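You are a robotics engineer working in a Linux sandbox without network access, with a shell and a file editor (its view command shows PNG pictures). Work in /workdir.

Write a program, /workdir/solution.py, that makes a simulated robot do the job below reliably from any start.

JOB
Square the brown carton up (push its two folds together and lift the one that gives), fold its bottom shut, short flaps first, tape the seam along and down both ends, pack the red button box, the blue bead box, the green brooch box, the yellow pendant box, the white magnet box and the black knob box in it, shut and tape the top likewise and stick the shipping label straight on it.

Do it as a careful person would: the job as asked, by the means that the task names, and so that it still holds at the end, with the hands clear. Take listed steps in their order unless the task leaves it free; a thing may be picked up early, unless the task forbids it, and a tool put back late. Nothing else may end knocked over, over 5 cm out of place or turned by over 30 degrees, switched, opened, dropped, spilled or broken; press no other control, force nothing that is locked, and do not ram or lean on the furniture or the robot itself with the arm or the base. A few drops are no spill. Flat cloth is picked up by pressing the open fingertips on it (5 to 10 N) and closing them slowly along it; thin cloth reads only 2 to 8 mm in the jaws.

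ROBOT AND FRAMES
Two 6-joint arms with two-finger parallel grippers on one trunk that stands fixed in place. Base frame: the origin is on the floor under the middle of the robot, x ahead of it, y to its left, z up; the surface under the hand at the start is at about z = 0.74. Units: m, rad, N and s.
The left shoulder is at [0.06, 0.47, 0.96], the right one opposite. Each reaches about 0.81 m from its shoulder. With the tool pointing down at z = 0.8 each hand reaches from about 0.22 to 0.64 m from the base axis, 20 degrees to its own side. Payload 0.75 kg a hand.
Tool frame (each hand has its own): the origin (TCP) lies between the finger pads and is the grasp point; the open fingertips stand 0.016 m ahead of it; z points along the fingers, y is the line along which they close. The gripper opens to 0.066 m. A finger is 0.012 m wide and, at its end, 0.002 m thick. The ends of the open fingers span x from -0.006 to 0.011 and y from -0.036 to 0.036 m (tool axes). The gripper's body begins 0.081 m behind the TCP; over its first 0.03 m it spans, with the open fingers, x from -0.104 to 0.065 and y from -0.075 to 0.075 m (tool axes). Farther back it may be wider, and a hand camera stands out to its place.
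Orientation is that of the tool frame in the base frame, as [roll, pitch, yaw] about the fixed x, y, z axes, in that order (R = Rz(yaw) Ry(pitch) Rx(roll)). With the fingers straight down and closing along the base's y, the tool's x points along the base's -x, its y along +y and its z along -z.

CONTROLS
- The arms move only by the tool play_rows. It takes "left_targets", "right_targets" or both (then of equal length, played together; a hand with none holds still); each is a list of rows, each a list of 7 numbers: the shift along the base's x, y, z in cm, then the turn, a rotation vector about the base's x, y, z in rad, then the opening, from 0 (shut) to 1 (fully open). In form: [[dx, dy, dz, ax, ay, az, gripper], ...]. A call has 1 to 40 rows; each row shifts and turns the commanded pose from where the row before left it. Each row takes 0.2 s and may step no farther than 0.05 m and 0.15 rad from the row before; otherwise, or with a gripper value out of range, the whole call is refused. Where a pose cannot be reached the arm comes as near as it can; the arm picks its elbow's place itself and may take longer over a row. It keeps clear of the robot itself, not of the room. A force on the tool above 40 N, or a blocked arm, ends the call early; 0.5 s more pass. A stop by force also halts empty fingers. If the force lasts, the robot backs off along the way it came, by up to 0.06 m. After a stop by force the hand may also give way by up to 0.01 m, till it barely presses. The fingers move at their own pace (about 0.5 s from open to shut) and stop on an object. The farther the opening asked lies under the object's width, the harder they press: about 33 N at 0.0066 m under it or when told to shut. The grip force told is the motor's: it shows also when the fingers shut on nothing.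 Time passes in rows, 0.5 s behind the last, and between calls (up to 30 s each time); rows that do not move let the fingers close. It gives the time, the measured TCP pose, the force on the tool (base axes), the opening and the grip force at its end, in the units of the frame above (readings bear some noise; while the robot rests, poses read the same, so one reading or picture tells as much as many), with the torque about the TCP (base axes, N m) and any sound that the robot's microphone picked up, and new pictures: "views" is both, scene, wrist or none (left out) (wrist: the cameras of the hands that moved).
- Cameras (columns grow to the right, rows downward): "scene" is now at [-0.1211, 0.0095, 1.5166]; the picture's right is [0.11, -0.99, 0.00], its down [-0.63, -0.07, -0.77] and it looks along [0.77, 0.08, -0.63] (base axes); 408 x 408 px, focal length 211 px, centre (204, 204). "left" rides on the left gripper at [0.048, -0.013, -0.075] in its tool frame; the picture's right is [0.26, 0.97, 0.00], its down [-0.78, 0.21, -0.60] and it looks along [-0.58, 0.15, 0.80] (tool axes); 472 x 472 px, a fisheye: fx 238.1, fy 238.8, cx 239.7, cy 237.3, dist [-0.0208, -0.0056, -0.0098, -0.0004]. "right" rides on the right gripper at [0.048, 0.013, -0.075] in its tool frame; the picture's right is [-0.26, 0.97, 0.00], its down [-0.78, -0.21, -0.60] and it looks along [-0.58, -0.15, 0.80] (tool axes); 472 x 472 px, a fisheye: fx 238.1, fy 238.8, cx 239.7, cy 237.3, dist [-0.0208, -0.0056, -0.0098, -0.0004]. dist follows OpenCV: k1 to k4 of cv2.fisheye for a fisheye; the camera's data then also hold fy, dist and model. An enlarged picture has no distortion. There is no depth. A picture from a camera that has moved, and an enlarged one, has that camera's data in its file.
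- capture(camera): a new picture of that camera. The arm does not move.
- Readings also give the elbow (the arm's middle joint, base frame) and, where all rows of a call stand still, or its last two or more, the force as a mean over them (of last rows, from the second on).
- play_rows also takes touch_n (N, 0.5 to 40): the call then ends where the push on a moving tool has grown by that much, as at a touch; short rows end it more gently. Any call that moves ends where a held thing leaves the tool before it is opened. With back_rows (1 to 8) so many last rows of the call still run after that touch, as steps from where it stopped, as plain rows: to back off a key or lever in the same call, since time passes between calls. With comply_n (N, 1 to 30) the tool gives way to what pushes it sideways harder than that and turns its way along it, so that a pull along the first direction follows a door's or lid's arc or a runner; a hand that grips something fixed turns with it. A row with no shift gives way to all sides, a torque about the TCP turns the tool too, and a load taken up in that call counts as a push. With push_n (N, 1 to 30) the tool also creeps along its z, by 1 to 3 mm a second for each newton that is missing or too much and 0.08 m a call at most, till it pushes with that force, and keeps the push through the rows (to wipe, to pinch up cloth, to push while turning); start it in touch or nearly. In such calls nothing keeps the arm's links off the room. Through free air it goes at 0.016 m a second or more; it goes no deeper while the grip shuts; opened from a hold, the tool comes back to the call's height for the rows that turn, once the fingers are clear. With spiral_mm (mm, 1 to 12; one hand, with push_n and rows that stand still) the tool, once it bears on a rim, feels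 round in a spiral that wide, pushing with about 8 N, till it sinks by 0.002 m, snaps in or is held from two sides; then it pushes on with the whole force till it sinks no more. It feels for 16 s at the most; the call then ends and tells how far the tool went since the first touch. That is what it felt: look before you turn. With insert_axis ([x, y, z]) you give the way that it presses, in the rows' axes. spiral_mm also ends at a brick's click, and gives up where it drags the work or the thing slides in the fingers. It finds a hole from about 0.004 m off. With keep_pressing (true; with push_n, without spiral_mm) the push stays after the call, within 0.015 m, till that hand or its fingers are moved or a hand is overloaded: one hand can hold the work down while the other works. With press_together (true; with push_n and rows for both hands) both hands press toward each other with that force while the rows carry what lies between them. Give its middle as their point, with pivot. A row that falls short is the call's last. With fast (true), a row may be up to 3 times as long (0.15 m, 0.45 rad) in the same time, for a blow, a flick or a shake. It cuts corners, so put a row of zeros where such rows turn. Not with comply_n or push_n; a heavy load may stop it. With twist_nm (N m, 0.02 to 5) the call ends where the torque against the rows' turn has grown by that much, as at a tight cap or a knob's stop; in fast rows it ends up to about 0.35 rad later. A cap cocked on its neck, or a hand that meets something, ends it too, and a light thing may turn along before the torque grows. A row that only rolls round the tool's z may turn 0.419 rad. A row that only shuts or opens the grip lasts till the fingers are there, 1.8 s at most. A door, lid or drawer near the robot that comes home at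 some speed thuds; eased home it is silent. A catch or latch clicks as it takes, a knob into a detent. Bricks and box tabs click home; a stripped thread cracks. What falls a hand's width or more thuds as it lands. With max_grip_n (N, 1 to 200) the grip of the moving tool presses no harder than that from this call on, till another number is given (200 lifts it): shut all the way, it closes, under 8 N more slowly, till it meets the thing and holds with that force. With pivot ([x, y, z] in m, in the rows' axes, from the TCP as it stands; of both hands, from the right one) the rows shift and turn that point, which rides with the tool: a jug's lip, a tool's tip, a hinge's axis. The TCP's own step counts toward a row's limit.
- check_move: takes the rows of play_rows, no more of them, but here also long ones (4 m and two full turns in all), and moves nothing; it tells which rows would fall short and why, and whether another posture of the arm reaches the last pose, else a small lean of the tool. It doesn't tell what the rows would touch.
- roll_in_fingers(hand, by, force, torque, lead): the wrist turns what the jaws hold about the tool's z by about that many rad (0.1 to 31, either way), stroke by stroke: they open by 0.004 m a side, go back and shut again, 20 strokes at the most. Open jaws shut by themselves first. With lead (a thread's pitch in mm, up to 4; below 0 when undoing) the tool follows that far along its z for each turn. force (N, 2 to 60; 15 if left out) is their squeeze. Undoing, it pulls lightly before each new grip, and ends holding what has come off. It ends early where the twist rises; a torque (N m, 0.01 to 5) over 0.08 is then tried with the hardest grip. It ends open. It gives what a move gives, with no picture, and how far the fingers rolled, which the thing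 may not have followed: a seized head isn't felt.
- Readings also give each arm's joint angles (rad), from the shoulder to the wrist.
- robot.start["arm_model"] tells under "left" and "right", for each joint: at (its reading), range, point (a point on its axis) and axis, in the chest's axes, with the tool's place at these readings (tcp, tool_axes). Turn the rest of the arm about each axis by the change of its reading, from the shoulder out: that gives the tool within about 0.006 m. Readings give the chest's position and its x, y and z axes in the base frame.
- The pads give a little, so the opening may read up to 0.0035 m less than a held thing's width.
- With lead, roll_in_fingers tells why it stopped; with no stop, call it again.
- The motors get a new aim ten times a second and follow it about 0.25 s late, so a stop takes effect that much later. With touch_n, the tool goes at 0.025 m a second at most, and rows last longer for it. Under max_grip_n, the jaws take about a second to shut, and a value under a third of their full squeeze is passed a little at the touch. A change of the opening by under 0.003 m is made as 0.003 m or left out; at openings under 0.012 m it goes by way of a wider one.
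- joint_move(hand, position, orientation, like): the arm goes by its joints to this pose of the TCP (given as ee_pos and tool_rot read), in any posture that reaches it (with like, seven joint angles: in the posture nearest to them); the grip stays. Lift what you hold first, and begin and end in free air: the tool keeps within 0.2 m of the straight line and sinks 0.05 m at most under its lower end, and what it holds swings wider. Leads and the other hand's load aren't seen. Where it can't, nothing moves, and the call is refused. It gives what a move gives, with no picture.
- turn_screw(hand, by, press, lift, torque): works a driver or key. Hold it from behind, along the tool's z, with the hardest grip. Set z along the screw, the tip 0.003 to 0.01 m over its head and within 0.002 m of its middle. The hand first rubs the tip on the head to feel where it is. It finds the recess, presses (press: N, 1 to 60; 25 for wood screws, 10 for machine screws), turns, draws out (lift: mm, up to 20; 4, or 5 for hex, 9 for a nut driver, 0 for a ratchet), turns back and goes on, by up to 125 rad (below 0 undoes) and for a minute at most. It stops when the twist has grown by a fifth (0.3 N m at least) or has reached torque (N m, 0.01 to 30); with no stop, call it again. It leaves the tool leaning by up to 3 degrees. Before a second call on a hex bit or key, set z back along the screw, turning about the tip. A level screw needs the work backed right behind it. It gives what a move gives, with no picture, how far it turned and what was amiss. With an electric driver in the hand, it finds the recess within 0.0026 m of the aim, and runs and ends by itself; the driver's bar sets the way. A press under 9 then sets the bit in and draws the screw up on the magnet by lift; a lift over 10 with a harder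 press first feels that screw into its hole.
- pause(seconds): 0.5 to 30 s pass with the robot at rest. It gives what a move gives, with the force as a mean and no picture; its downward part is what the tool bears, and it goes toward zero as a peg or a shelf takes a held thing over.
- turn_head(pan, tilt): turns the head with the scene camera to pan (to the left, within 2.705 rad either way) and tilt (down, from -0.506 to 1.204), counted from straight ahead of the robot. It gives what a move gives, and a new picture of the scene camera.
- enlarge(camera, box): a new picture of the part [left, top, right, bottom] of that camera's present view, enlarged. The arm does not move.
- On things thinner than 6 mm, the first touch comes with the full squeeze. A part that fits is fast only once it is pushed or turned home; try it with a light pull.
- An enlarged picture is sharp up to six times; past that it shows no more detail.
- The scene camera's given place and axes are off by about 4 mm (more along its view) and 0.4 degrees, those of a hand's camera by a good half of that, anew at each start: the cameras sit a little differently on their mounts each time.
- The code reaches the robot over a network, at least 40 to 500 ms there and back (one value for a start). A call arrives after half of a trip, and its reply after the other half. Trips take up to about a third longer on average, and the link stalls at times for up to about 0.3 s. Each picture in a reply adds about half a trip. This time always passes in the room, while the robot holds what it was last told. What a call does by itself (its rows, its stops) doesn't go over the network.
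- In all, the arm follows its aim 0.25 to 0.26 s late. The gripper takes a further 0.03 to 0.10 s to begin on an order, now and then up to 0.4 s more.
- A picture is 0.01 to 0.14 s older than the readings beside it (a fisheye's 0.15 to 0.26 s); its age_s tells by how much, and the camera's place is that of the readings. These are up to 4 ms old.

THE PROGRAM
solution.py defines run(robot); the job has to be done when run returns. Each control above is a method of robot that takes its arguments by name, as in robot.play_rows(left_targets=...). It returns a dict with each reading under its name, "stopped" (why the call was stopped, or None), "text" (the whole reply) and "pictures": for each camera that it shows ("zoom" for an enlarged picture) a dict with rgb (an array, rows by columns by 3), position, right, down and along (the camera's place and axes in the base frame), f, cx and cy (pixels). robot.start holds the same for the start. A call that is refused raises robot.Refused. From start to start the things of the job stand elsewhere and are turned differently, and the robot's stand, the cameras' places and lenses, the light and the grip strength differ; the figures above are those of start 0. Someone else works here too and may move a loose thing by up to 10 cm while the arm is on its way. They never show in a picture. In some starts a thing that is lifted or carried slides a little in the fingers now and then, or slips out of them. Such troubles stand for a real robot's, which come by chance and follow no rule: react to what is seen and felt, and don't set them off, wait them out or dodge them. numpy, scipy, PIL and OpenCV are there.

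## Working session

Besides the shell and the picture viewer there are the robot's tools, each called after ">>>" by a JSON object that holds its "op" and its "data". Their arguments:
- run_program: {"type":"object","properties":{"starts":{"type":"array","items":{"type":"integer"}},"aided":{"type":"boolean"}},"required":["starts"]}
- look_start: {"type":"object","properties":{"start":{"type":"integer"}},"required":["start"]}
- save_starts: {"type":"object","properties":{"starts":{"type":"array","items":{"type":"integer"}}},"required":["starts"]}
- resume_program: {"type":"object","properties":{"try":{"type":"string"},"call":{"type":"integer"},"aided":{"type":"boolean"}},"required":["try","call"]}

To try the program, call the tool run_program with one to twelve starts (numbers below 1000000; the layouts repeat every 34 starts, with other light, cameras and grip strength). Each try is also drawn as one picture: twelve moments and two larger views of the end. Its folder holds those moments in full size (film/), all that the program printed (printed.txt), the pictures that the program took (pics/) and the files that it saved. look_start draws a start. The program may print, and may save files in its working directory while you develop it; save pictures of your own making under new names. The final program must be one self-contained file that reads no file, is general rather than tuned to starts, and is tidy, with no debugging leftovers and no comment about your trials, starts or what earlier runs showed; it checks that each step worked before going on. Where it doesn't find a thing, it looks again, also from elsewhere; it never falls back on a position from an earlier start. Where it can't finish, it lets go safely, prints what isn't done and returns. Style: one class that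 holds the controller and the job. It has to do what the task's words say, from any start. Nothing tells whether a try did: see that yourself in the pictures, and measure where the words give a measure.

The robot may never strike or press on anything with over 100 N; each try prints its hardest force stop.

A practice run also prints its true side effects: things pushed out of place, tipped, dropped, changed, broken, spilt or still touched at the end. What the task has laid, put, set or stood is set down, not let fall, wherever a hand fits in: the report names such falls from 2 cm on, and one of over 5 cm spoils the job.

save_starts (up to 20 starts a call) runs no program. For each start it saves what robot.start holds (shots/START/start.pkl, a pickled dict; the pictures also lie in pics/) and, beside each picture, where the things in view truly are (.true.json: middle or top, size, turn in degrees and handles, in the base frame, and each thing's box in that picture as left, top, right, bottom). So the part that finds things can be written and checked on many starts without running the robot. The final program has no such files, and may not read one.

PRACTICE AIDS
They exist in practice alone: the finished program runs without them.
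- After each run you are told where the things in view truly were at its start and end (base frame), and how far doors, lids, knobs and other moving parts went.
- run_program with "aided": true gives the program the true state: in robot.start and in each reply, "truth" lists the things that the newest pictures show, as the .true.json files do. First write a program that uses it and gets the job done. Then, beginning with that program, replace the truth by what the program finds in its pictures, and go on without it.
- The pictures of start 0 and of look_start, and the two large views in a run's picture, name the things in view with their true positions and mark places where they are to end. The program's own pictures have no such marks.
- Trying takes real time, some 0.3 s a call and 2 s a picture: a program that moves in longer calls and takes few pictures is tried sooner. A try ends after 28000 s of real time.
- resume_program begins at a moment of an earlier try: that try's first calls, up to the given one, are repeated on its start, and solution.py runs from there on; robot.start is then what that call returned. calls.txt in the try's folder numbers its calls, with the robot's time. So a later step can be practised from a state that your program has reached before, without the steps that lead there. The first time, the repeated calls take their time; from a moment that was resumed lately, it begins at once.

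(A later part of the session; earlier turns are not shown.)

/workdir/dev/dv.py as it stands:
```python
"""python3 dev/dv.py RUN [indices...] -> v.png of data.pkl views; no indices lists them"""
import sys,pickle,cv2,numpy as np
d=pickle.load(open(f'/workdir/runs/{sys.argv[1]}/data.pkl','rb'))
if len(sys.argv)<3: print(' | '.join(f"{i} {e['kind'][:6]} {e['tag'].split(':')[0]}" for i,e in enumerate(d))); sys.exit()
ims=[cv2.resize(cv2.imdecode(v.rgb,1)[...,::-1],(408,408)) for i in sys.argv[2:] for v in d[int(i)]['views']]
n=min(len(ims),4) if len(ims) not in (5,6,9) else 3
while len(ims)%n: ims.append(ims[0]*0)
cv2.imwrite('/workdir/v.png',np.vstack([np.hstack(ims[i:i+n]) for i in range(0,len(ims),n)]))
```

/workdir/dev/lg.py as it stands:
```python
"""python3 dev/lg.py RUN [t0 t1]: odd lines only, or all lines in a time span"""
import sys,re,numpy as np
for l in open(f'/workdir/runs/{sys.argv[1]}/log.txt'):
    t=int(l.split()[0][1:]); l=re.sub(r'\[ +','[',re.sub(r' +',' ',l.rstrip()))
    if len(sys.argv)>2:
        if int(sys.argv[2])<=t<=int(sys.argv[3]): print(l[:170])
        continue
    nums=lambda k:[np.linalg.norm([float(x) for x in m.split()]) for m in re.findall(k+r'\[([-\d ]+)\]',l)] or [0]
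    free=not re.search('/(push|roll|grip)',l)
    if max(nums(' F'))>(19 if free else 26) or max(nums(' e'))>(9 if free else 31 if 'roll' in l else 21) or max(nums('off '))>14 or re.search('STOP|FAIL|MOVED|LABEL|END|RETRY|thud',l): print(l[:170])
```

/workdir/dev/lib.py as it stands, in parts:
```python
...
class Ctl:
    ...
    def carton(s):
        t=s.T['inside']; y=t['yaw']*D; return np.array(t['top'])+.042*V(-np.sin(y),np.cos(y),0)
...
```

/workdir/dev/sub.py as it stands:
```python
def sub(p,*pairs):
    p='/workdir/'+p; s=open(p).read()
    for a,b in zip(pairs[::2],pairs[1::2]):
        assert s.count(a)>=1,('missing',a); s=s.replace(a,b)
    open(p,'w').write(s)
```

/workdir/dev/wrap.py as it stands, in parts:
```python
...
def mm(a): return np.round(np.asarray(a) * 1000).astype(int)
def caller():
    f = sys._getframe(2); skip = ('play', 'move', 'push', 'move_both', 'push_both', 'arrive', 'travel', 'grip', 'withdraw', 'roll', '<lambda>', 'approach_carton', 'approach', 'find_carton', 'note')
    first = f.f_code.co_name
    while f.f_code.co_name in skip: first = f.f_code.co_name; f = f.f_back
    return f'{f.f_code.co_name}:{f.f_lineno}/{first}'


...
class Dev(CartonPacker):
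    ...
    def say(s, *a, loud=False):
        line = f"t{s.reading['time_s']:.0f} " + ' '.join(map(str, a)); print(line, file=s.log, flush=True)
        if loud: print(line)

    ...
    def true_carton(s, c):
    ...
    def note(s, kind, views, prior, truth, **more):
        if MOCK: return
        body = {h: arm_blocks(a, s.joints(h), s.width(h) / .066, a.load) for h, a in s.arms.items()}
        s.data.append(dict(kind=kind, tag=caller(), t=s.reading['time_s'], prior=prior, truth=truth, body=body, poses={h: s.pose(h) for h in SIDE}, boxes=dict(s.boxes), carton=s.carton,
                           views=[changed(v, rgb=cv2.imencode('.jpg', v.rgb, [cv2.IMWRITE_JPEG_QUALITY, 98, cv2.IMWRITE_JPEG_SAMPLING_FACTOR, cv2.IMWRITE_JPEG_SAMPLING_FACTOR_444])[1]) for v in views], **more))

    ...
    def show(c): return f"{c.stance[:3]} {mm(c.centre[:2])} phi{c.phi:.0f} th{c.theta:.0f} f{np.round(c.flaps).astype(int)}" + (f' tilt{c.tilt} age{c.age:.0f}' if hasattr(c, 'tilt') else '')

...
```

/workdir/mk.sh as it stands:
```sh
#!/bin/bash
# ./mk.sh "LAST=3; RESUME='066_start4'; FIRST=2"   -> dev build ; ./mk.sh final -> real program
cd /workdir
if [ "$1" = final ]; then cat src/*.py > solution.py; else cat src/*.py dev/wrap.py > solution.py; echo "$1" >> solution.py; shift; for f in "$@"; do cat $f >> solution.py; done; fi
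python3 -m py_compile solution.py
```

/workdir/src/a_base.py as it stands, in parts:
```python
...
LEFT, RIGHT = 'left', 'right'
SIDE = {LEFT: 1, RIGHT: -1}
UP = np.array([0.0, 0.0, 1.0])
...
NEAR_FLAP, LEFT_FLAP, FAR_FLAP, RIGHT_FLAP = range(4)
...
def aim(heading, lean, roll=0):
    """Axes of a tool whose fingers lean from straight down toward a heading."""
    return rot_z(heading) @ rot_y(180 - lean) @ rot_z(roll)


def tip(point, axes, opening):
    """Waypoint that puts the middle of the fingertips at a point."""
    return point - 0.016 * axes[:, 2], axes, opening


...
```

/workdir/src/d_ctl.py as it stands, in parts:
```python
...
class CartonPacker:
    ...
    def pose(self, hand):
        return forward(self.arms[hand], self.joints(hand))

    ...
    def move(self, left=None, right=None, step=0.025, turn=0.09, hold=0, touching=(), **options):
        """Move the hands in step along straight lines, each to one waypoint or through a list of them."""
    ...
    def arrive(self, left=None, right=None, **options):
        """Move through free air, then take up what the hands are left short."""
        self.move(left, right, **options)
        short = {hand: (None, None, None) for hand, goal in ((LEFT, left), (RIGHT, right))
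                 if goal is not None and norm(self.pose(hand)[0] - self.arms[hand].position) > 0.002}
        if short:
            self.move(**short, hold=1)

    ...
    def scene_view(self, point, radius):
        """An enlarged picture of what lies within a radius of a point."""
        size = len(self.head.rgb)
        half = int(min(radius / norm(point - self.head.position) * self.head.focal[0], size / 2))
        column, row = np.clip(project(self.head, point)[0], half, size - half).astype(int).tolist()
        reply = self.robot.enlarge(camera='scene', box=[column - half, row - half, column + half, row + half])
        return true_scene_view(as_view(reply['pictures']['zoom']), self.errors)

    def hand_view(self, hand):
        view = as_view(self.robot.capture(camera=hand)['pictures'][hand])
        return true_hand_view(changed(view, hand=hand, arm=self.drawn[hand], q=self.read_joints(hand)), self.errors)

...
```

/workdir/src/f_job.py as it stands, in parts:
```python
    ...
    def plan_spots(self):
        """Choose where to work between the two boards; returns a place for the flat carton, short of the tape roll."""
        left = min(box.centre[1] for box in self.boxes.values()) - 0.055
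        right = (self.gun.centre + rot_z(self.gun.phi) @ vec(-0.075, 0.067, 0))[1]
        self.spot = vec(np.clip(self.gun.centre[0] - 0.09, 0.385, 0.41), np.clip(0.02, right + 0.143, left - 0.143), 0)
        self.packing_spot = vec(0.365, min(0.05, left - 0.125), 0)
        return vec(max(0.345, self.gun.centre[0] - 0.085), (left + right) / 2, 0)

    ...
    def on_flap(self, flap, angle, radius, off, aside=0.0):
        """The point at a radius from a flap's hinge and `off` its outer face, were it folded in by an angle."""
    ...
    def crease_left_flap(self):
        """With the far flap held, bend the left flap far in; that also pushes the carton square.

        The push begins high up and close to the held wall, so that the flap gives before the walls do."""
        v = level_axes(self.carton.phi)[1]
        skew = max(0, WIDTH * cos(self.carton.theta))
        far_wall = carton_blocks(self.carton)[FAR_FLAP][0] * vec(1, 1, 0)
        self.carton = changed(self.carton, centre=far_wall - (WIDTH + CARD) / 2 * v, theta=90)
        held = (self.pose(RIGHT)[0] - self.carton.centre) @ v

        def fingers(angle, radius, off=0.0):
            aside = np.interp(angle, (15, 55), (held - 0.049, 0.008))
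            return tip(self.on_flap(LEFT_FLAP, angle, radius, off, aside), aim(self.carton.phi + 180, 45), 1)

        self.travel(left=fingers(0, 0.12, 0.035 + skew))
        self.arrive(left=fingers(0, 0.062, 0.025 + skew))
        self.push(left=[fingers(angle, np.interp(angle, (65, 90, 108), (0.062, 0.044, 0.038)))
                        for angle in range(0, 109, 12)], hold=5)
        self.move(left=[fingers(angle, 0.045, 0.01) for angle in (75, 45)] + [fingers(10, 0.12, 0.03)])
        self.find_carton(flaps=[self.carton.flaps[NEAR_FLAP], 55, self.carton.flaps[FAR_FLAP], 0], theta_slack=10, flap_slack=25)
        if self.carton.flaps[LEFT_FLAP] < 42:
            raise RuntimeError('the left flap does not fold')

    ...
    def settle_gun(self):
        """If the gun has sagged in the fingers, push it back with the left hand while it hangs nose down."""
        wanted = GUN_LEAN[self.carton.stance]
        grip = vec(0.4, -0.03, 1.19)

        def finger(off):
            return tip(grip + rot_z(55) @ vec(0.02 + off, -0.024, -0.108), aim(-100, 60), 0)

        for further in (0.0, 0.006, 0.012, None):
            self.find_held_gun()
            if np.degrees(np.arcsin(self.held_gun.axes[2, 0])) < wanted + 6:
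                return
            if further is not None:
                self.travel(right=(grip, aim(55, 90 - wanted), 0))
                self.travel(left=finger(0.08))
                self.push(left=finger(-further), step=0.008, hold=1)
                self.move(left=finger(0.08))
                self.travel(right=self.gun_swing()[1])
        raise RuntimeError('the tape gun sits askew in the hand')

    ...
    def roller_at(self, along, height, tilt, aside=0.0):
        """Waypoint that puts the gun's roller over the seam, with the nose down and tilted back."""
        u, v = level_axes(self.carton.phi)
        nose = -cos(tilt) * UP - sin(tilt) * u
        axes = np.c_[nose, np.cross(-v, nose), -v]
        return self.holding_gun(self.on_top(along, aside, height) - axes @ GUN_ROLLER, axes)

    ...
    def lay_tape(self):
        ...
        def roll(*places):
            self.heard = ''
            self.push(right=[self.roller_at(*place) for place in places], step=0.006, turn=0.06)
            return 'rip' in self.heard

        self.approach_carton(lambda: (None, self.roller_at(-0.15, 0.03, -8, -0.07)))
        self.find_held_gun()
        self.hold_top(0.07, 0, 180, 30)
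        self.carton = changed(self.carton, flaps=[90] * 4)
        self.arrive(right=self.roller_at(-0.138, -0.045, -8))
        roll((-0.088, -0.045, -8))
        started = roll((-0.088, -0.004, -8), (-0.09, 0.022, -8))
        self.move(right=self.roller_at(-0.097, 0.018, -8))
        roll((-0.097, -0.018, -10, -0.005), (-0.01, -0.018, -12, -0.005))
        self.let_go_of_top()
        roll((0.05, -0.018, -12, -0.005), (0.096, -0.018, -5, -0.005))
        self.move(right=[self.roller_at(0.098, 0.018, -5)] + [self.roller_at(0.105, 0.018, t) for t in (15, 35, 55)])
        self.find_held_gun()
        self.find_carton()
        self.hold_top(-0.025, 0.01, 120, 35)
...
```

>>> {"op": "resume_program", "data": {"try": "075_start15", "call": 81, "aided": true}}

```text
start 15: the program ran to its end; ended at 182 s after 7 calls; force stops 0; side effects: carton back bottom is still touched; picture: runs/079_start15/film.png
truly, at the start (base frame, m): brown carton middle [0.42, 0.195, 0.742], turned -104.0 degrees; red button box middle [0.373, 0.4, 0.769], turned 2.0 degrees; brown carton inside top [0.379, 0.206, 0.818], turned -104.0 degrees; blue bead box middle [0.467, 0.4, 0.769], turned -5.0 degrees; green brooch box middle [0.373, 0.49, 0.769], turned 0.0 degrees; yellow pendant box middle [0.467, 0.49, 0.769], turned 2.0 degrees; white magnet box middle [0.374, 0.58, 0.769], turned -5.0 degrees; black knob box middle [0.468, 0.58, 0.769], turned 0.0 degrees; shipping label middle [0.479, -0.375, 0.827], turned -88.0 degrees; brown carton back bottom flap middle [0.299, 0.071, 0.751], turned to 0.0 degrees (shut 90.0, open 0.0); brown carton back wall middle [0.383, 0.05, 0.751], turned to 178.0 degrees (shut 90.0, open 0.0); brown carton back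 top flap middle [0.467, 0.029, 0.751], turned to 0.0 degrees (shut 90.0, open 0.0); brown carton front bottom flap middle [0.336, 0.217, 0.742], turned to 0.0 degrees (shut 90.0, open 0.0); brown carton left bottom flap middle [0.348, 0.245, 0.748], turned to 0.0 degrees (shut 90.0, open 0.0); order board middle [0.42, 0.49, 0.746], turned -1.0 degrees; brown carton left wall middle [0.428, 0.224, 0.748], turned to 2.0 degrees (shut 90.0, open 0.0)
truly, at the end (base frame, m): brown carton middle [0.308, 0.014, 0.868], turned -91.0 degrees; red button box middle [0.373, 0.4, 0.769], turned 2.0 degrees; brown carton inside top [0.384, 0.011, 0.91], turned -91.0 degrees; blue bead box middle [0.467, 0.4, 0.769], turned -5.0 degrees; green brooch box middle [0.373, 0.49, 0.769], turned 0.0 degrees; yellow pendant box middle [0.467, 0.49, 0.769], turned 2.0 degrees; white magnet box middle [0.374, 0.58, 0.769], turned -5.0 degrees; black knob box middle [0.468, 0.58, 0.769], turned 0.0 degrees; shipping label middle [0.479, -0.375, 0.827], turned -88.0 degrees; brown carton back bottom flap middle [0.462, 0.012, 0.954], turned to -0.0 degrees (shut 90.0, open 0.0); brown carton left bottom flap middle [0.387, 0.115, 0.953], turned to 4.8 degrees (shut 90.0, open 0.0); brown carton right bottom flap middle [0.383, -0.095, 0.946], turned to -0.0 degrees (shut 90.0, open 0.0); brown carton back wall middle [0.461, 0.014, 0.867], turned to 88.9 degrees (shut 90.0, open 0.0); brown carton right wall middle [0.383, -0.092, 0.864], turned to 91.1 degrees (shut 90.0, open 0.0); brown carton front bottom flap middle [0.308, 0.011, 0.954], turned to 0.2 degrees (shut 90.0, open 0.0); brown carton left wall middle [0.386, 0.121, 0.871], turned to 91.1 degrees (shut 90.0, open 0.0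)
truly, parts that move: brown carton back bottom flap turns from 90 (shut) to 0 (open) degrees: 0 at the start, -1.6 to 0.4 on the way, -0 at the end; brown carton back wall turns from 90 (shut) to 0 (open) degrees: 178 at the start, 45 to 178 on the way, 88.9 at the end; brown carton back top flap turns from 90 (shut) to 0 (open) degrees: 0 at the start, 0 to 0.3 on the way, 0.3 at the end; brown carton front bottom flap turns from 90 (shut) to 0 (open) degrees: 0 at the start, 0 to 0.2 on the way, 0.2 at the end; brown carton left bottom flap turns from 90 (shut) to 0 (open) degrees: 0 at the start, 0 to 4.8 on the way, 4.8 at the end; brown carton left wall turns from 90 (shut) to 0 (open) degrees: 2 at the start, 2 to 135 on the way, 91.1 at the end; brown carton left top flap turns from 90 (shut) to 0 (open) degrees: 0 at the start, 0 to 0 on the way, 0 at the end; brown carton front top flap turns from 90 (shut) to 0 (open) degrees: 0 at the start, 0 to 1.1 on the way, 1.1 at the end
t181 FAILED 4 RuntimeError('the left flap does not fold') ['fold_flaps:835', 'crease_left_flap:827'] inv [385  13] phi89 th91 f[0 5 0 0] tilt[1 2 8] age0
```

View /workdir/v.png

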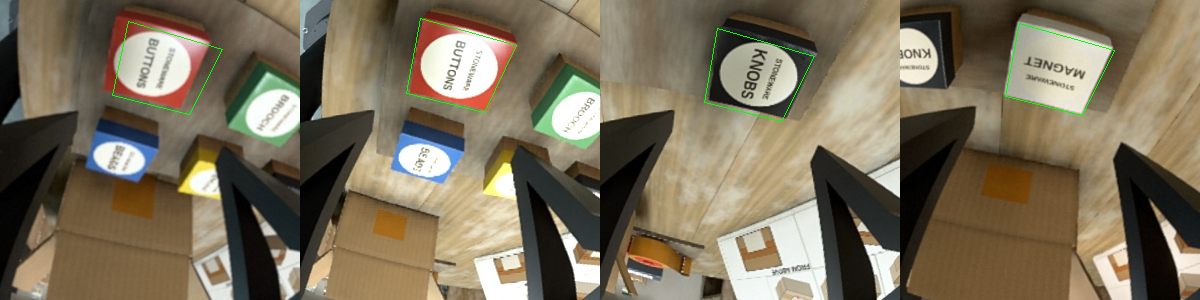

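```bash
cd /workdir && python3 dev/lg.py 079_start15 160 190; cat > dev/x1.py <<'E'
class X(Aided):
    def peek(s, *a):
        s.note('peek', [s.scene_view(s.carton.centre + .9 * UP, .2), s.hand_view(LEFT)], None, None)
        s.say(*[f"{h[0]}{mm(s.pose(h)[0])} F{np.round(s.reading[h + '_ft_force']).astype(int)}" for h in SIDE], s.show(s.true_carton(s.carton)), loud=True)
    def play(s, paths, touching=(), **k):
        n = max(map(len, paths.values()))
        if PEEK[0] in caller() and PEEK[1] in caller():
            for i in range(0, n, PEEK[2]):
                super().play({h: p[i:i + PEEK[2]] for h, p in paths.items()}, touching, **k); s.peek(caller())
        else: super().play(paths, touching, **k)
E
./mk.sh "LAST=5; RESUME='075_start15'; FIRST=4; CLASS='X'; PEEK=('crease_left','push',2)" dev/x1.py
```

```text
t168 == 4 fold_flaps real 0
t170 crease_left_flap:820/travel l[422 187 1040] e[1 2 1] F[-7 2 -2]
t172 crease_left_flap:821/arrive l[417 173 981] e[-3 -1 -1] F[1 0 3]
t173 crease_left_flap:821/arrive l[422 174 982] e[2 -1 1] F[-5 2 0]
t179 crease_left_flap:822/push l[389 89 918] e[0 -1 7] F[-2 3 12]
t181 crease_left_flap:824/move l[420 139 1043] e[0 -1 0] F[1 -1 -4]
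t181 LOOK crease_left_flap:825/crease_left_flap inv [385 13] phi89 th91 f[0 5 0 0] tilt[1 2 8] age0 off [4 0]
t181 FAILED 4 RuntimeError('the left flap does not fold') ['fold_flaps:835', 'crease_left_flap:827'] inv [385 13] phi89 th91 f[0 5 0 0] tilt[1 2 8] age0
```

>>> {"op": "resume_program", "data": {"try": "075_start15", "call": 81, "aided": true}}

```text
start 15: the program ran to its end; ended at 250 s after 65 calls; force stops 0; side effects: none; picture: runs/080_start15/film.png
truly, at the start (base frame, m): brown carton middle [0.42, 0.195, 0.742], turned -104.0 degrees; red button box middle [0.373, 0.4, 0.769], turned 2.0 degrees; brown carton inside top [0.379, 0.206, 0.818], turned -104.0 degrees; blue bead box middle [0.467, 0.4, 0.769], turned -5.0 degrees; green brooch box middle [0.373, 0.49, 0.769], turned 0.0 degrees; yellow pendant box middle [0.467, 0.49, 0.769], turned 2.0 degrees; white magnet box middle [0.374, 0.58, 0.769], turned -5.0 degrees; black knob box middle [0.468, 0.58, 0.769], turned 0.0 degrees; shipping label middle [0.479, -0.375, 0.827], turned -88.0 degrees; brown carton back bottom flap middle [0.299, 0.071, 0.751], turned to 0.0 degrees (shut 90.0, open 0.0); brown carton back wall middle [0.383, 0.05, 0.751], turned to 178.0 degrees (shut 90.0, open 0.0); brown carton back top flap middle [0.467, 0.029, 0.751], turned to 0.0 degrees (shut 90.0, open 0.0); brown carton front bottom flap middle [0.336, 0.217, 0.742], turned to 0.0 degrees (shut 90.0, open 0.0); brown carton left bottom flap middle [0.348, 0.245, 0.748], turned to 0.0 degrees (shut 90.0, open 0.0); order board middle [0.42, 0.49, 0.746], turned -1.0 degrees; brown carton left wall middle [0.428, 0.224, 0.748], turned to 2.0 degrees (shut 90.0, open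 0.0)
truly, at the end (base frame, m): brown carton middle [0.29, 0.02, 0.864], turned -94.0 degrees; red button box middle [0.373, 0.4, 0.769], turned 2.0 degrees; brown carton inside top [0.366, 0.015, 0.906], turned -94.0 degrees; blue bead box middle [0.467, 0.4, 0.769], turned -5.0 degrees; green brooch box middle [0.373, 0.49, 0.769], turned 0.0 degrees; yellow pendant box middle [0.467, 0.49, 0.769], turned 2.0 degrees; white magnet box middle [0.374, 0.58, 0.769], turned -5.0 degrees; black knob box middle [0.468, 0.58, 0.769], turned 0.0 degrees; shipping label middle [0.479, -0.375, 0.827], turned -88.0 degrees; brown carton right wall middle [0.36, -0.09, 0.864], turned to 91.3 degrees (shut 90.0, open 0.0); brown carton right bottom flap middle [0.361, -0.052, 0.911], turned to 85.8 degrees (shut 90.0, open 0.0); brown carton left wall middle [0.374, 0.123, 0.864], turned to 91.3 degrees (shut 90.0, open 0.0); brown carton left bottom flap middle [0.372, 0.085, 0.91], turned to 88.1 degrees (shut 90.0, open 0.0); red tape gun middle [0.478, -0.228, 0.781], turned 2.0 degrees; brown carton back bottom flap middle [0.414, 0.015, 0.937], turned to 50.1 degrees (shut 90.0, open 0.0); brown carton front bottom flap middle [0.303, 0.019, 0.948], turned to 21.0 degrees (shut 90.0, open 0.0)
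truly, parts that move: brown carton back bottom flap turns from 90 (shut) to 0 (open) degrees: 0 at the start, -3.1 to 90.3 on the way, 50.1 at the end; brown carton back wall turns from 90 (shut) to 0 (open) degrees: 178 at the start, 81.9 to 178 on the way, 88.7 at the end; brown carton back top flap turns from 90 (shut) to 0 (open) degrees: 0 at the start, 0 to 0.3 on the way, 0.3 at the end; brown carton front bottom flap turns from 90 (shut) to 0 (open) degrees: 0 at the start, -0.4 to 49 on the way, 21 at the end; brown carton left bottom flap turns from 90 (shut) to 0 (open) degrees: 0 at the start, 0 to 107 on the way, 88.1 at the end; brown carton left wall turns from 90 (shut) to 0 (open) degrees: 2 at the start, 2 to 98.1 on the way, 91.3 at the end; brown carton right bottom flap turns from 90 (shut) to 0 (open) degrees: -0 at the start, -0 to 103.4 on the way, 85.8 at the end; brown carton right wall turns from 90 (shut) to 0 (open) degrees: 82.9 at the start, 82.9 to 98.1 on the way, 91.3 at the end
t174 l[419 150 984] F[-6  2 -1] r[469 -25 969] F[-9 -7 -2] inv [382  22] phi90 th83 f[0 0 0 0] tilt[1 1 4] age0
t176 l[419 132 983] F[-5  6  0] r[469 -25 969] F[-9 -8 -2] inv [381  13] phi90 th90 f[0 4 0 0] tilt[1 1 4] age0
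t179 l[423 120 983] F[-5  7  1] r[470 -27 969] F[-8 -9 -1] inv [382  10] phi90 th91 f[ 0 13  0  0] tilt[1 0 4] age0
t181 l[416 108 981] F[0 5 5] r[471 -28 969] F[-8 -9 -2] inv [384   0] phi90 th97 f[ 0 20  0  0] tilt[1 1 3] age0
t183 l[410  99 976] F[2 6 6] r[472 -30 968] F[ -7 -10   2] inv [385  -3] phi90 th98 f[ 0 27 -2  0] tilt[0 0 1] age0
t186 l[403  90 970] F[5 4 6] r[472 -30 968] F[ -8 -10   1] inv [383  -3] phi92 th97 f[ 0 36 -2  0] tilt[1 1 1] age0
t188 l[399  82 963] F[4 7 9] r[472 -30 968] F[ -7 -10   1] inv [382  -3] phi92 th96 f[ 0 46 -3  0] tilt[0 1 1] age0
t190 l[398  78 957] F[ 4  5 13] r[472 -30 968] F[ -7 -10   0] inv [382  -2] phi92 th95 f[ 0 54 -3  0] tilt[0 0 1] age0
t192 l[391  78 938] F[ 2 -1  7] r[469 -28 968] F[-8 -6  0] inv [380   6] phi92 th91 f[ 0 78 -1  0] tilt[1 1 1] age0
t195 l[389  88 919] F[ 1 -2  6] r[469 -27 968] F[-7 -7 -1] inv [380  10] phi91 th90 f[  0 106  -1   0] tilt[0 1 1] age0
t197 l[389  88 918] F[ 1 -3  6] r[469 -27 968] F[-7 -6  0] inv [380  10] phi91 th90 f[  0 106  -1   0] tilt[1 1 1] age0
t199 l[389  88 918] F[ 1 -2  6] r[469 -27 968] F[-8 -6 -1] inv [380  10] phi91 th90 f[  0 107  -1   0] tilt[1 1 1] age0
t201 l[389  88 918] F[ 0 -2  7] r[469 -27 968] F[-7 -6  0] inv [380  10] phi91 th90 f[  0 107  -1   0] tilt[1 1 1] age0
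t249 END inv [367  17] phi86 th91 f[21 88 50 86] tilt[1 1 1] age0 real 159
```

```bash
cd /workdir && ls runs/079_start15/film; python3 -c "
import cv2,glob,numpy as np
f=sorted(glob.glob('runs/079_start15/film/*.png')); im=[cv2.imread(x) for x in f]; print(im[0].shape)
k=[i for i,x in enumerate(f) if '179s' in x or '178s' in x or '177s' in x or '176s' in x][-2:]
cv2.imwrite('v.png',np.hstack([cv2.resize(im[i],None,fx=1.5,fy=1.5) for i in k]))"
```

```text
00_0s.png
01_14s.png
02_26s.png
03_38s.png
04_51s.png
05_65s.png
06_93s.png
07_109s.png
08_122s.png
09_142s.png
10_165s.png
11_182s.png
(400, 640, 3)Traceback (most recent call last):
  File "<string>", line 5, in <module>
    cv2.imwrite('v.png',np.hstack([cv2.resize(im[i],None,fx=1.5,fy=1.5) for i in k]))
                        ~~~~~~~~~^^^^^^^^^^^^^^^^^^^^^^^^^^^^^^^^^^^^^^^^^^^^^^^^^^^
    return _nx.concatenate(arrs, 1, dtype=dtype, casting=casting)
           ~~~~~~~~~~~~~~~^^^^^^^^^^^^^^^^^^^^^^^^^^^^^^^^^^^^^^^
ValueError: need at least one array to concatenate
```

View /workdir/v.png

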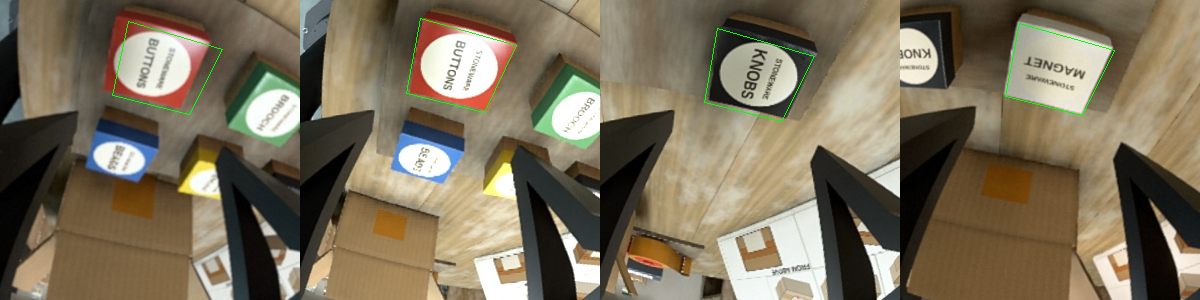

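```bash
cd /workdir && ./mk.sh "LAST=5; RESUME='075_start15'; FIRST=4; CLASS='X'; PEEK=('crease_left','push',13)" dev/x1.py
```

```text
(no output)
```

>>> {"op": "resume_program", "data": {"try": "075_start15", "call": 81, "aided": true}}

```text
start 15: the program ran to its end; ended at 185 s after 12 calls; force stops 0; side effects: carton back bottom is still touched; picture: runs/081_start15/film.png
truly, at the start (base frame, m): brown carton middle [0.42, 0.195, 0.742], turned -104.0 degrees; red button box middle [0.373, 0.4, 0.769], turned 2.0 degrees; brown carton inside top [0.379, 0.206, 0.818], turned -104.0 degrees; blue bead box middle [0.467, 0.4, 0.769], turned -5.0 degrees; green brooch box middle [0.373, 0.49, 0.769], turned 0.0 degrees; yellow pendant box middle [0.467, 0.49, 0.769], turned 2.0 degrees; white magnet box middle [0.374, 0.58, 0.769], turned -5.0 degrees; black knob box middle [0.468, 0.58, 0.769], turned 0.0 degrees; shipping label middle [0.479, -0.375, 0.827], turned -88.0 degrees; brown carton back bottom flap middle [0.299, 0.071, 0.751], turned to 0.0 degrees (shut 90.0, open 0.0); brown carton back wall middle [0.383, 0.05, 0.751], turned to 178.0 degrees (shut 90.0, open 0.0); brown carton back top flap middle [0.467, 0.029, 0.751], turned to 0.0 degrees (shut 90.0, open 0.0); brown carton front bottom flap middle [0.336, 0.217, 0.742], turned to 0.0 degrees (shut 90.0, open 0.0); brown carton left bottom flap middle [0.348, 0.245, 0.748], turned to 0.0 degrees (shut 90.0, open 0.0); order board middle [0.42, 0.49, 0.746], turned -1.0 degrees; brown carton left wall middle [0.428, 0.224, 0.748], turned to 2.0 degrees (shut 90.0, open 0.0)
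truly, at the end (base frame, m): brown carton middle [0.308, 0.015, 0.869], turned -91.0 degrees; red button box middle [0.373, 0.4, 0.769], turned 2.0 degrees; brown carton inside top [0.385, 0.012, 0.911], turned -91.0 degrees; blue bead box middle [0.467, 0.4, 0.769], turned -5.0 degrees; green brooch box middle [0.373, 0.49, 0.769], turned 0.0 degrees; yellow pendant box middle [0.467, 0.49, 0.769], turned 2.0 degrees; white magnet box middle [0.374, 0.58, 0.769], turned -5.0 degrees; black knob box middle [0.468, 0.58, 0.769], turned 0.0 degrees; shipping label middle [0.479, -0.375, 0.827], turned -88.0 degrees; brown carton back bottom flap middle [0.462, 0.012, 0.954], turned to 0.2 degrees (shut 90.0, open 0.0); brown carton left bottom flap middle [0.387, 0.116, 0.955], turned to 4.1 degrees (shut 90.0, open 0.0); brown carton right bottom flap middle [0.383, -0.095, 0.946], turned to -0.0 degrees (shut 90.0, open 0.0); brown carton back wall middle [0.461, 0.015, 0.868], turned to 88.7 degrees (shut 90.0, open 0.0); brown carton right wall middle [0.383, -0.092, 0.864], turned to 91.3 degrees (shut 90.0, open 0.0); brown carton front bottom flap middle [0.308, 0.011, 0.955], turned to 0.2 degrees (shut 90.0, open 0.0); brown carton left wall middle [0.387, 0.122, 0.873], turned to 91.3 degrees (shut 90.0, open 0.0)
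truly, parts that move: brown carton back bottom flap turns from 90 (shut) to 0 (open) degrees: 0 at the start, -5.5 to 0.2 on the way, 0.2 at the end; brown carton back wall turns from 90 (shut) to 0 (open) degrees: 178 at the start, 58.9 to 178 on the way, 88.7 at the end; brown carton back top flap turns from 90 (shut) to 0 (open) degrees: 0 at the start, 0 to 0.3 on the way, 0.3 at the end; brown carton front bottom flap turns from 90 (shut) to 0 (open) degrees: 0 at the start, 0 to 0.2 on the way, 0.2 at the end; brown carton left bottom flap turns from 90 (shut) to 0 (open) degrees: 0 at the start, 0 to 15.7 on the way, 4.1 at the end; brown carton left wall turns from 90 (shut) to 0 (open) degrees: 2 at the start, 2 to 121.1 on the way, 91.3 at the end; brown carton right bottom flap turns from 90 (shut) to 0 (open) degrees: -0 at the start, -0 to -0 on the way, -0 at the end; brown carton right wall turns from 90 (shut) to 0 (open) degrees: 82.9 at the start, 82.9 to 117.5 on the way, 91.3 at the end
t176 l[391  86 959] F[-4 10  6] r[480 -37 968] F[ -4 -14   0] inv [398 -31] phi88 th118 f[ 0 16 -6  0] tilt[1 0 1] age0
t181 l[389  90 919] F[ 0  3 12] r[481 -38 968] F[-2 -9  0] inv [404 -33] phi85 th121 f[0 4 0 0] tilt[1 0 1] age0
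t184 FAILED 4 RuntimeError('the left flap does not fold') ['fold_flaps:835', 'crease_left_flap:827'] inv [385  13] phi89 th91 f[0 4 0 0] tilt[ 1  2 10] age0
```

```bash
cd /workdir && python3 dev/dv.py 081_start15 0 1
```

```text
(no output)
```

View /workdir/v.png

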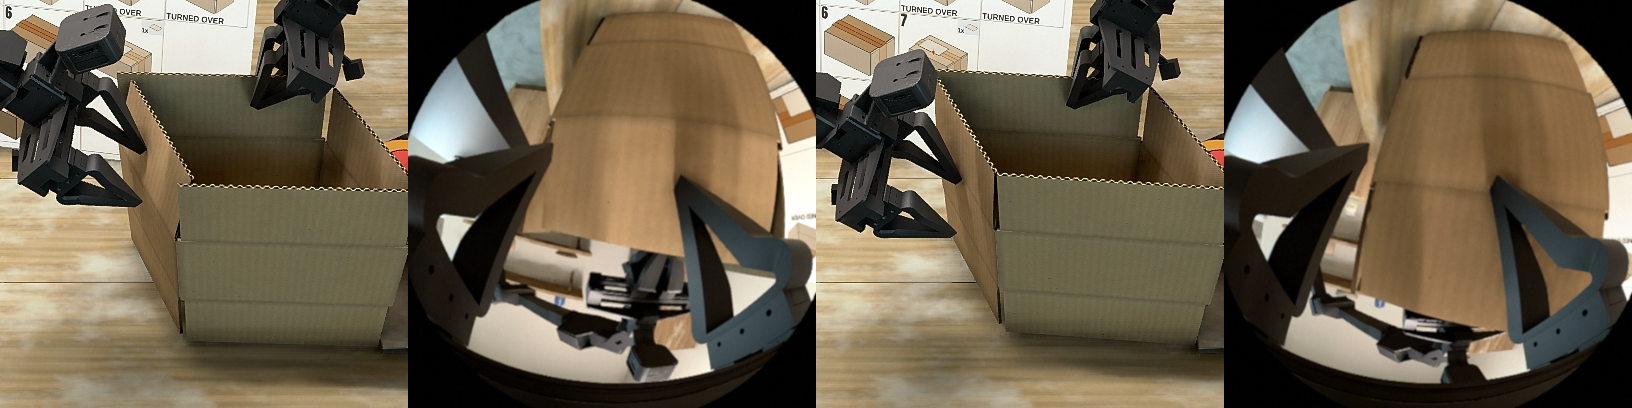

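```bash
cd /workdir && python3 - <<'E'
import sys,re; sys.path.insert(0,'dev')
from sub import sub
sub('src/f_job.py','''        held = (self.pose(RIGHT)[0] - self.carton.centre) @ v

        def fingers(angle, radius, off=0.0):
            aside = np.interp(angle, (15, 55), (held - 0.049, 0.008))
            return tip(self.on_flap(LEFT_FLAP, angle, radius, off, aside), aim(self.carton.phi + 180, 45), 1)
''','''        aside = (self.pose(RIGHT)[0] - self.carton.centre) @ v - np.clip(0.005 + 0.7 * skew, 0.016, 0.04)

        def fingers(angle, radius, off=0.0):
            return tip(self.on_flap(LEFT_FLAP, angle, radius, off, aside), aim(self.carton.phi + 205, 45), 0)
''',"The push begins high up and close to the held wall","The push is high up and close to the held wall",
"""np.interp(angle, (65, 90, 108), (0.062, 0.044, 0.038)))
                        for angle in range(0, 109, 12)], hold=5)""","""np.interp(angle, (65, 108), (0.062, 0.044))) for angle in range(0, 109, 12)],
                  step=0.008, hold=5)""","fingers(0, 0.12, 0.035 + skew)","fingers(0, 0.12, 0.04)","fingers(0, 0.062, 0.025 + skew)","fingers(0, 0.062, 0.03)",
"np.clip(0.02, right + 0.143, left - 0.143), 0)","np.clip(-0.005, right + 0.138, left - 0.143), 0)",
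"np.clip(self.gun.centre[0] - 0.09, 0.385, 0.41)","np.clip(self.gun.centre[0] - 0.1, 0.385, 0.4)",
"""        self.arrive(right=self.roller_at(-0.138, -0.045, -8))
        roll((-0.088, -0.045, -8))
""","""        self.move(right=[self.roller_at(-0.135, -0.02, -8, -0.01), self.roller_at(-0.135, -0.06, -8)], step=0.015)
        self.move(right=self.roller_at(-0.127, -0.049, -8), step=0.004)
        roll((-0.088, -0.045, -8))
""")
E
./mk.sh "LAST=99" && timeout 550 python3 dev/mock2.py 19 0 13 6 2>&1 | grep -vE "park|settle_gun.*arms|things right" | cut -c1-150;  ./mk.sh "LAST=99; RESUME='075_start15'; FIRST=4"
```

```text
19 671 s 385 calls 91 pics; 0 667 s 385 calls 91 pics; 13 672 s 386 calls 92 pics; 6 661 s 386 calls 92 pics; 
slide_flat:687/approach_carton -reach right 19:-0.583 (1)
lay_tape:1019/move -laden r 0:-0.500 19:-0.487 6:-0.484 13:-0.479 (4)
lay_tape:1020/move -laden r 0:-0.499 19:-0.486 6:-0.482 13:-0.478 (4)
lay_tape:1021/roll -laden r 0:-0.493 19:-0.480 6:-0.476 13:-0.472 (4)
lay_tape:1026/roll q5 right 13:0.125 6:0.133 19:0.134 0:0.157 (4)
lay_tape:1027/move q5 right 13:0.175 6:0.181 19:0.187 0:0.211 (4)
lay_tape:1027/move -laden r 0:-0.519 19:-0.503 13:-0.486 6:-0.486 (4)
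hold_top:1002/push arms 6:0.010 19:0.010 13:0.010 0:0.010 (4)
lay_tape:1031/arrive -laden r 0:-0.532 19:-0.516 13:-0.500 6:-0.499 (4)
lay_tape:1031/arrive arms 19:0.014 6:0.014 0:0.014 13:0.014 (4)
lay_tape:1032/roll -laden r 0:-0.529 19:-0.513 13:-0.496 6:-0.496 (4)
lay_tape:1032/roll arms 13:0.011 0:0.011 6:0.011 19:0.011 (4)
lay_tape:1033/roll -laden r 0:-0.510 19:-0.493 13:-0.477 6:-0.477 (4)
lay_tape:1033/roll arms 13:0.010 0:0.010 6:0.010 19:0.010 (4)
lay_tape:1035/move -laden r 0:-0.540 19:-0.524 13:-0.508 6:-0.508 (4)
lay_tape:1023/move -laden r 0:-0.482 (1)
lay_tape:1024/roll -laden r 0:-0.482 (1)
lay_tape:1022/roll -laden r 0:-0.479 (1)
pick_box:1106/approach travel left 6:0.006 (1)
```

```bash
cd /workdir && ./mk.sh "LAST=5; RESUME='075_start15'; FIRST=4; CLASS='X'; PEEK=('crease_left','push',12)" dev/x1.py
```

```text
(no output)
```

>>> {"op": "resume_program", "data": {"try": "075_start15", "call": 81, "aided": true}}

```text
start 15: the program ran to its end; ended at 230 s after 34 calls; force stops 0; side effects: none; picture: runs/082_start15/film.png
truly, at the start (base frame, m): brown carton middle [0.42, 0.195, 0.742], turned -104.0 degrees; red button box middle [0.373, 0.4, 0.769], turned 2.0 degrees; brown carton inside top [0.379, 0.206, 0.818], turned -104.0 degrees; blue bead box middle [0.467, 0.4, 0.769], turned -5.0 degrees; green brooch box middle [0.373, 0.49, 0.769], turned 0.0 degrees; yellow pendant box middle [0.467, 0.49, 0.769], turned 2.0 degrees; white magnet box middle [0.374, 0.58, 0.769], turned -5.0 degrees; black knob box middle [0.468, 0.58, 0.769], turned 0.0 degrees; shipping label middle [0.479, -0.375, 0.827], turned -88.0 degrees; brown carton back bottom flap middle [0.299, 0.071, 0.751], turned to 0.0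 degrees (shut 90.0, open 0.0); brown carton back wall middle [0.383, 0.05, 0.751], turned to 178.0 degrees (shut 90.0, open 0.0); brown carton back top flap middle [0.467, 0.029, 0.751], turned to 0.0 degrees (shut 90.0, open 0.0); brown carton front bottom flap middle [0.336, 0.217, 0.742], turned to 0.0 degrees (shut 90.0, open 0.0); brown carton left bottom flap middle [0.348, 0.245, 0.748], turned to 0.0 degrees (shut 90.0, open 0.0); order board middle [0.42, 0.49, 0.746], turned -1.0 degrees; brown carton left wall middle [0.428, 0.224, 0.748], turned to 2.0 degrees (shut 90.0, open 0.0)
truly, at the end (base frame, m): brown carton middle [0.288, 0.02, 0.864], turned -95.0 degrees; red button box middle [0.373, 0.4, 0.769], turned 2.0 degrees; brown carton inside top [0.365, 0.014, 0.906], turned -95.0 degrees; blue bead box middle [0.467, 0.4, 0.769], turned -5.0 degrees; green brooch box middle [0.373, 0.49, 0.769], turned 0.0 degrees; yellow pendant box middle [0.467, 0.49, 0.769], turned 2.0 degrees; white magnet box middle [0.374, 0.58, 0.769], turned -5.0 degrees; black knob box middle [0.468, 0.58, 0.769], turned 0.0 degrees; shipping label middle [0.479, -0.375, 0.827], turned -88.0 degrees; brown carton right wall middle [0.356, -0.091, 0.864], turned to 91.3 degrees (shut 90.0, open 0.0); brown carton right bottom flap middle [0.358, -0.053, 0.911], turned to 85.8 degrees (shut 90.0, open 0.0); brown carton left wall middle [0.374, 0.122, 0.864], turned to 91.3 degrees (shut 90.0, open 0.0); brown carton left bottom flap middle [0.372, 0.084, 0.91], turned to 88.1 degrees (shut 90.0, open 0.0); red tape gun middle [0.478, -0.228, 0.781], turned 2.0 degrees; brown carton back bottom flap middle [0.413, 0.014, 0.937], turned to 49.7 degrees (shut 90.0,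 open 0.0); brown carton right top flap middle [0.356, -0.091, 0.782], turned to -0.0 degrees (shut 90.0, open 0.0)
truly, parts that move: brown carton back bottom flap turns from 90 (shut) to 0 (open) degrees: 0 at the start, -1.7 to 90.3 on the way, 49.7 at the end; brown carton back wall turns from 90 (shut) to 0 (open) degrees: 178 at the start, 86.4 to 178 on the way, 88.7 at the end; brown carton back top flap turns from 90 (shut) to 0 (open) degrees: 0 at the start, 0 to 1 on the way, 1 at the end; brown carton front bottom flap turns from 90 (shut) to 0 (open) degrees: 0 at the start, -0.3 to 49.8 on the way, 21.1 at the end; brown carton left bottom flap turns from 90 (shut) to 0 (open) degrees: 0 at the start, 0 to 108.5 on the way, 88.1 at the end; brown carton left wall turns from 90 (shut) to 0 (open) degrees: 2 at the start, 2 to 93.6 on the way, 91.3 at the end; brown carton right bottom flap turns from 90 (shut) to 0 (open) degrees: -0 at the start, -0 to 95.4 on the way, 85.8 at the end; brown carton right wall turns from 90 (shut) to 0 (open) degrees: 82.9 at the start, 82.9 to 93.6 on the way, 91.3 at the end
t174 l[453  85 968] F[-5  9  2] r[471 -28 969] F[ -9 -11  -3] inv [384   4] phi90 th94 f[ 0 44  0  0] tilt[1 1 3] age0
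t179 l[448  82 915] F[ 1 -1  6] r[469 -27 968] F[-8 -7 -1] inv [382  14] phi90 th87 f[  0 108  -1   0] tilt[0 0 1] age0
t181 l[448  82 915] F[ 0 -2  6] r[469 -27 968] F[-9 -8 -1] inv [382  14] phi90 th87 f[  0 108  -1   0] tilt[0 0 1] age0
t229 END inv [365  16] phi85 th91 f[20 88 50 86] tilt[0 1 1] age0 real 123
```

```bash
cd /workdir && python3 dev/dv.py 075_start19 | sed 's/carton //g; s/ thing//g; s/find_held_gun//g'
```

```text
0 survey survey | 1 survey | 2 slide_flat | 3 slide_flat | 4 slide_flat | 5 crack_open | 6 crack_open | 7 square_up | 8 stand_up | 9 stand_up | 10 splay_flaps | 11 crease_left_flap | 12 fold_flaps | 13 shift_| 14 shift_| 15 crease_long_flaps | 16 crease_long_flaps | 17 red ta | 18 held  | 19 held  | 20 lay_tape | 21 held  | 22 held  | 23 lay_tape | 24 lay_tape | 25 tape tape_is_on | 26 shift_| 27 shift_| 28 roll_over | 29 lay_on_side | 30 roll_over | 31 set_upright | 32 spread_flaps | 33 spread_flaps | 34 red bu | 35 pack_box | 36 blue b | 37 pack_box | 38 green  | 39 pack_box | 40 yellow | 41 pack_box | 42 white  | 43 pack_box | 44 black  | 45 pack_box | 46 straighten_flaps | 47 straighten_flaps | 48 crease_left_flap | 49 fold_flaps | 50 shift_| 51 shift_| 52 crease_long_flaps | 53 crease_long_flaps | 54 red ta | 55 held  | 56 held  | 57 lay_tape | 58 held  | 59 held  | 60 lay_tape | 61 lay_tape | 62 tape tape_is_on | 63 shift_| 64 shift_| 65 shippi | 66 stick_label | 67 check_label | 68 stuck check_label
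```

```bash
cd /workdir; python3 dev/dv.py 075_start19 1 5 6 7 9 12 16 23 29 35 46 66
```

```text
(no output)
```

View /workdir/v.png

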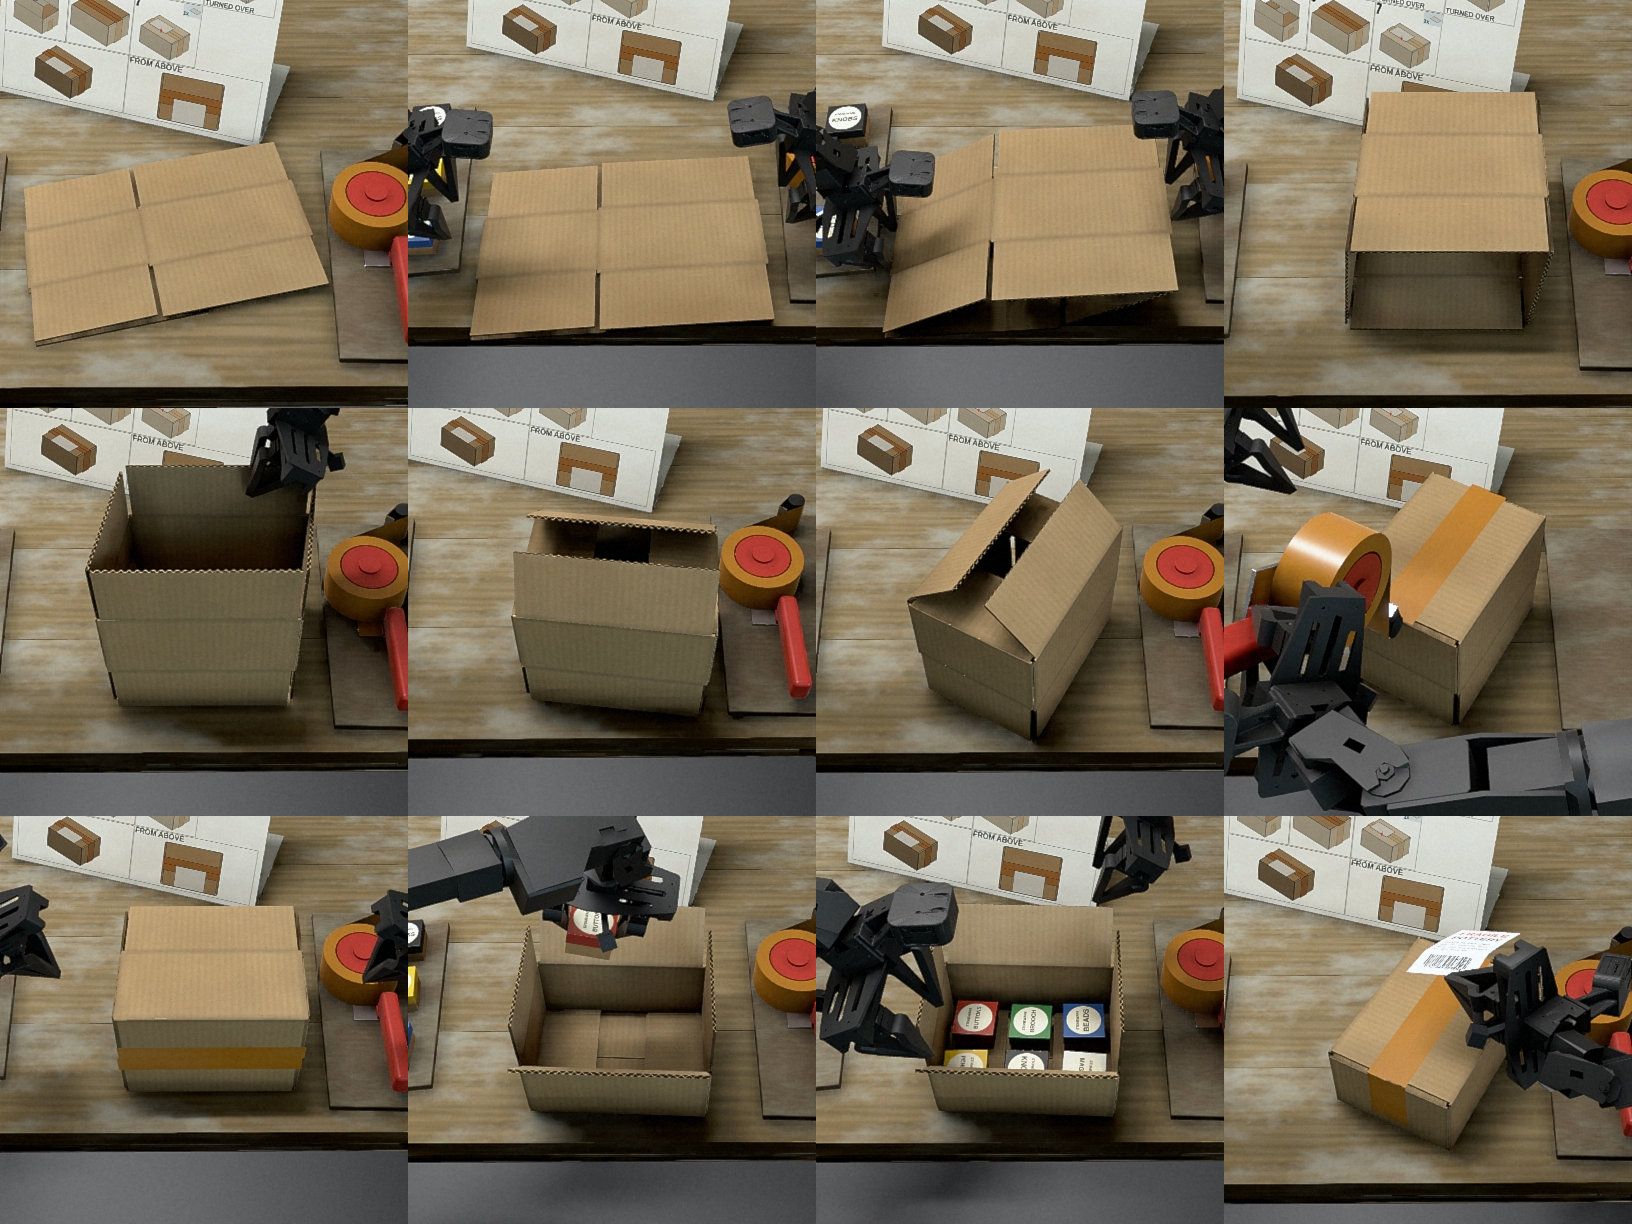

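```bash
cd /workdir && python3 dev/dv.py 075_start19 17 55 21 22 65 68 25
```

```text
(no output)
```

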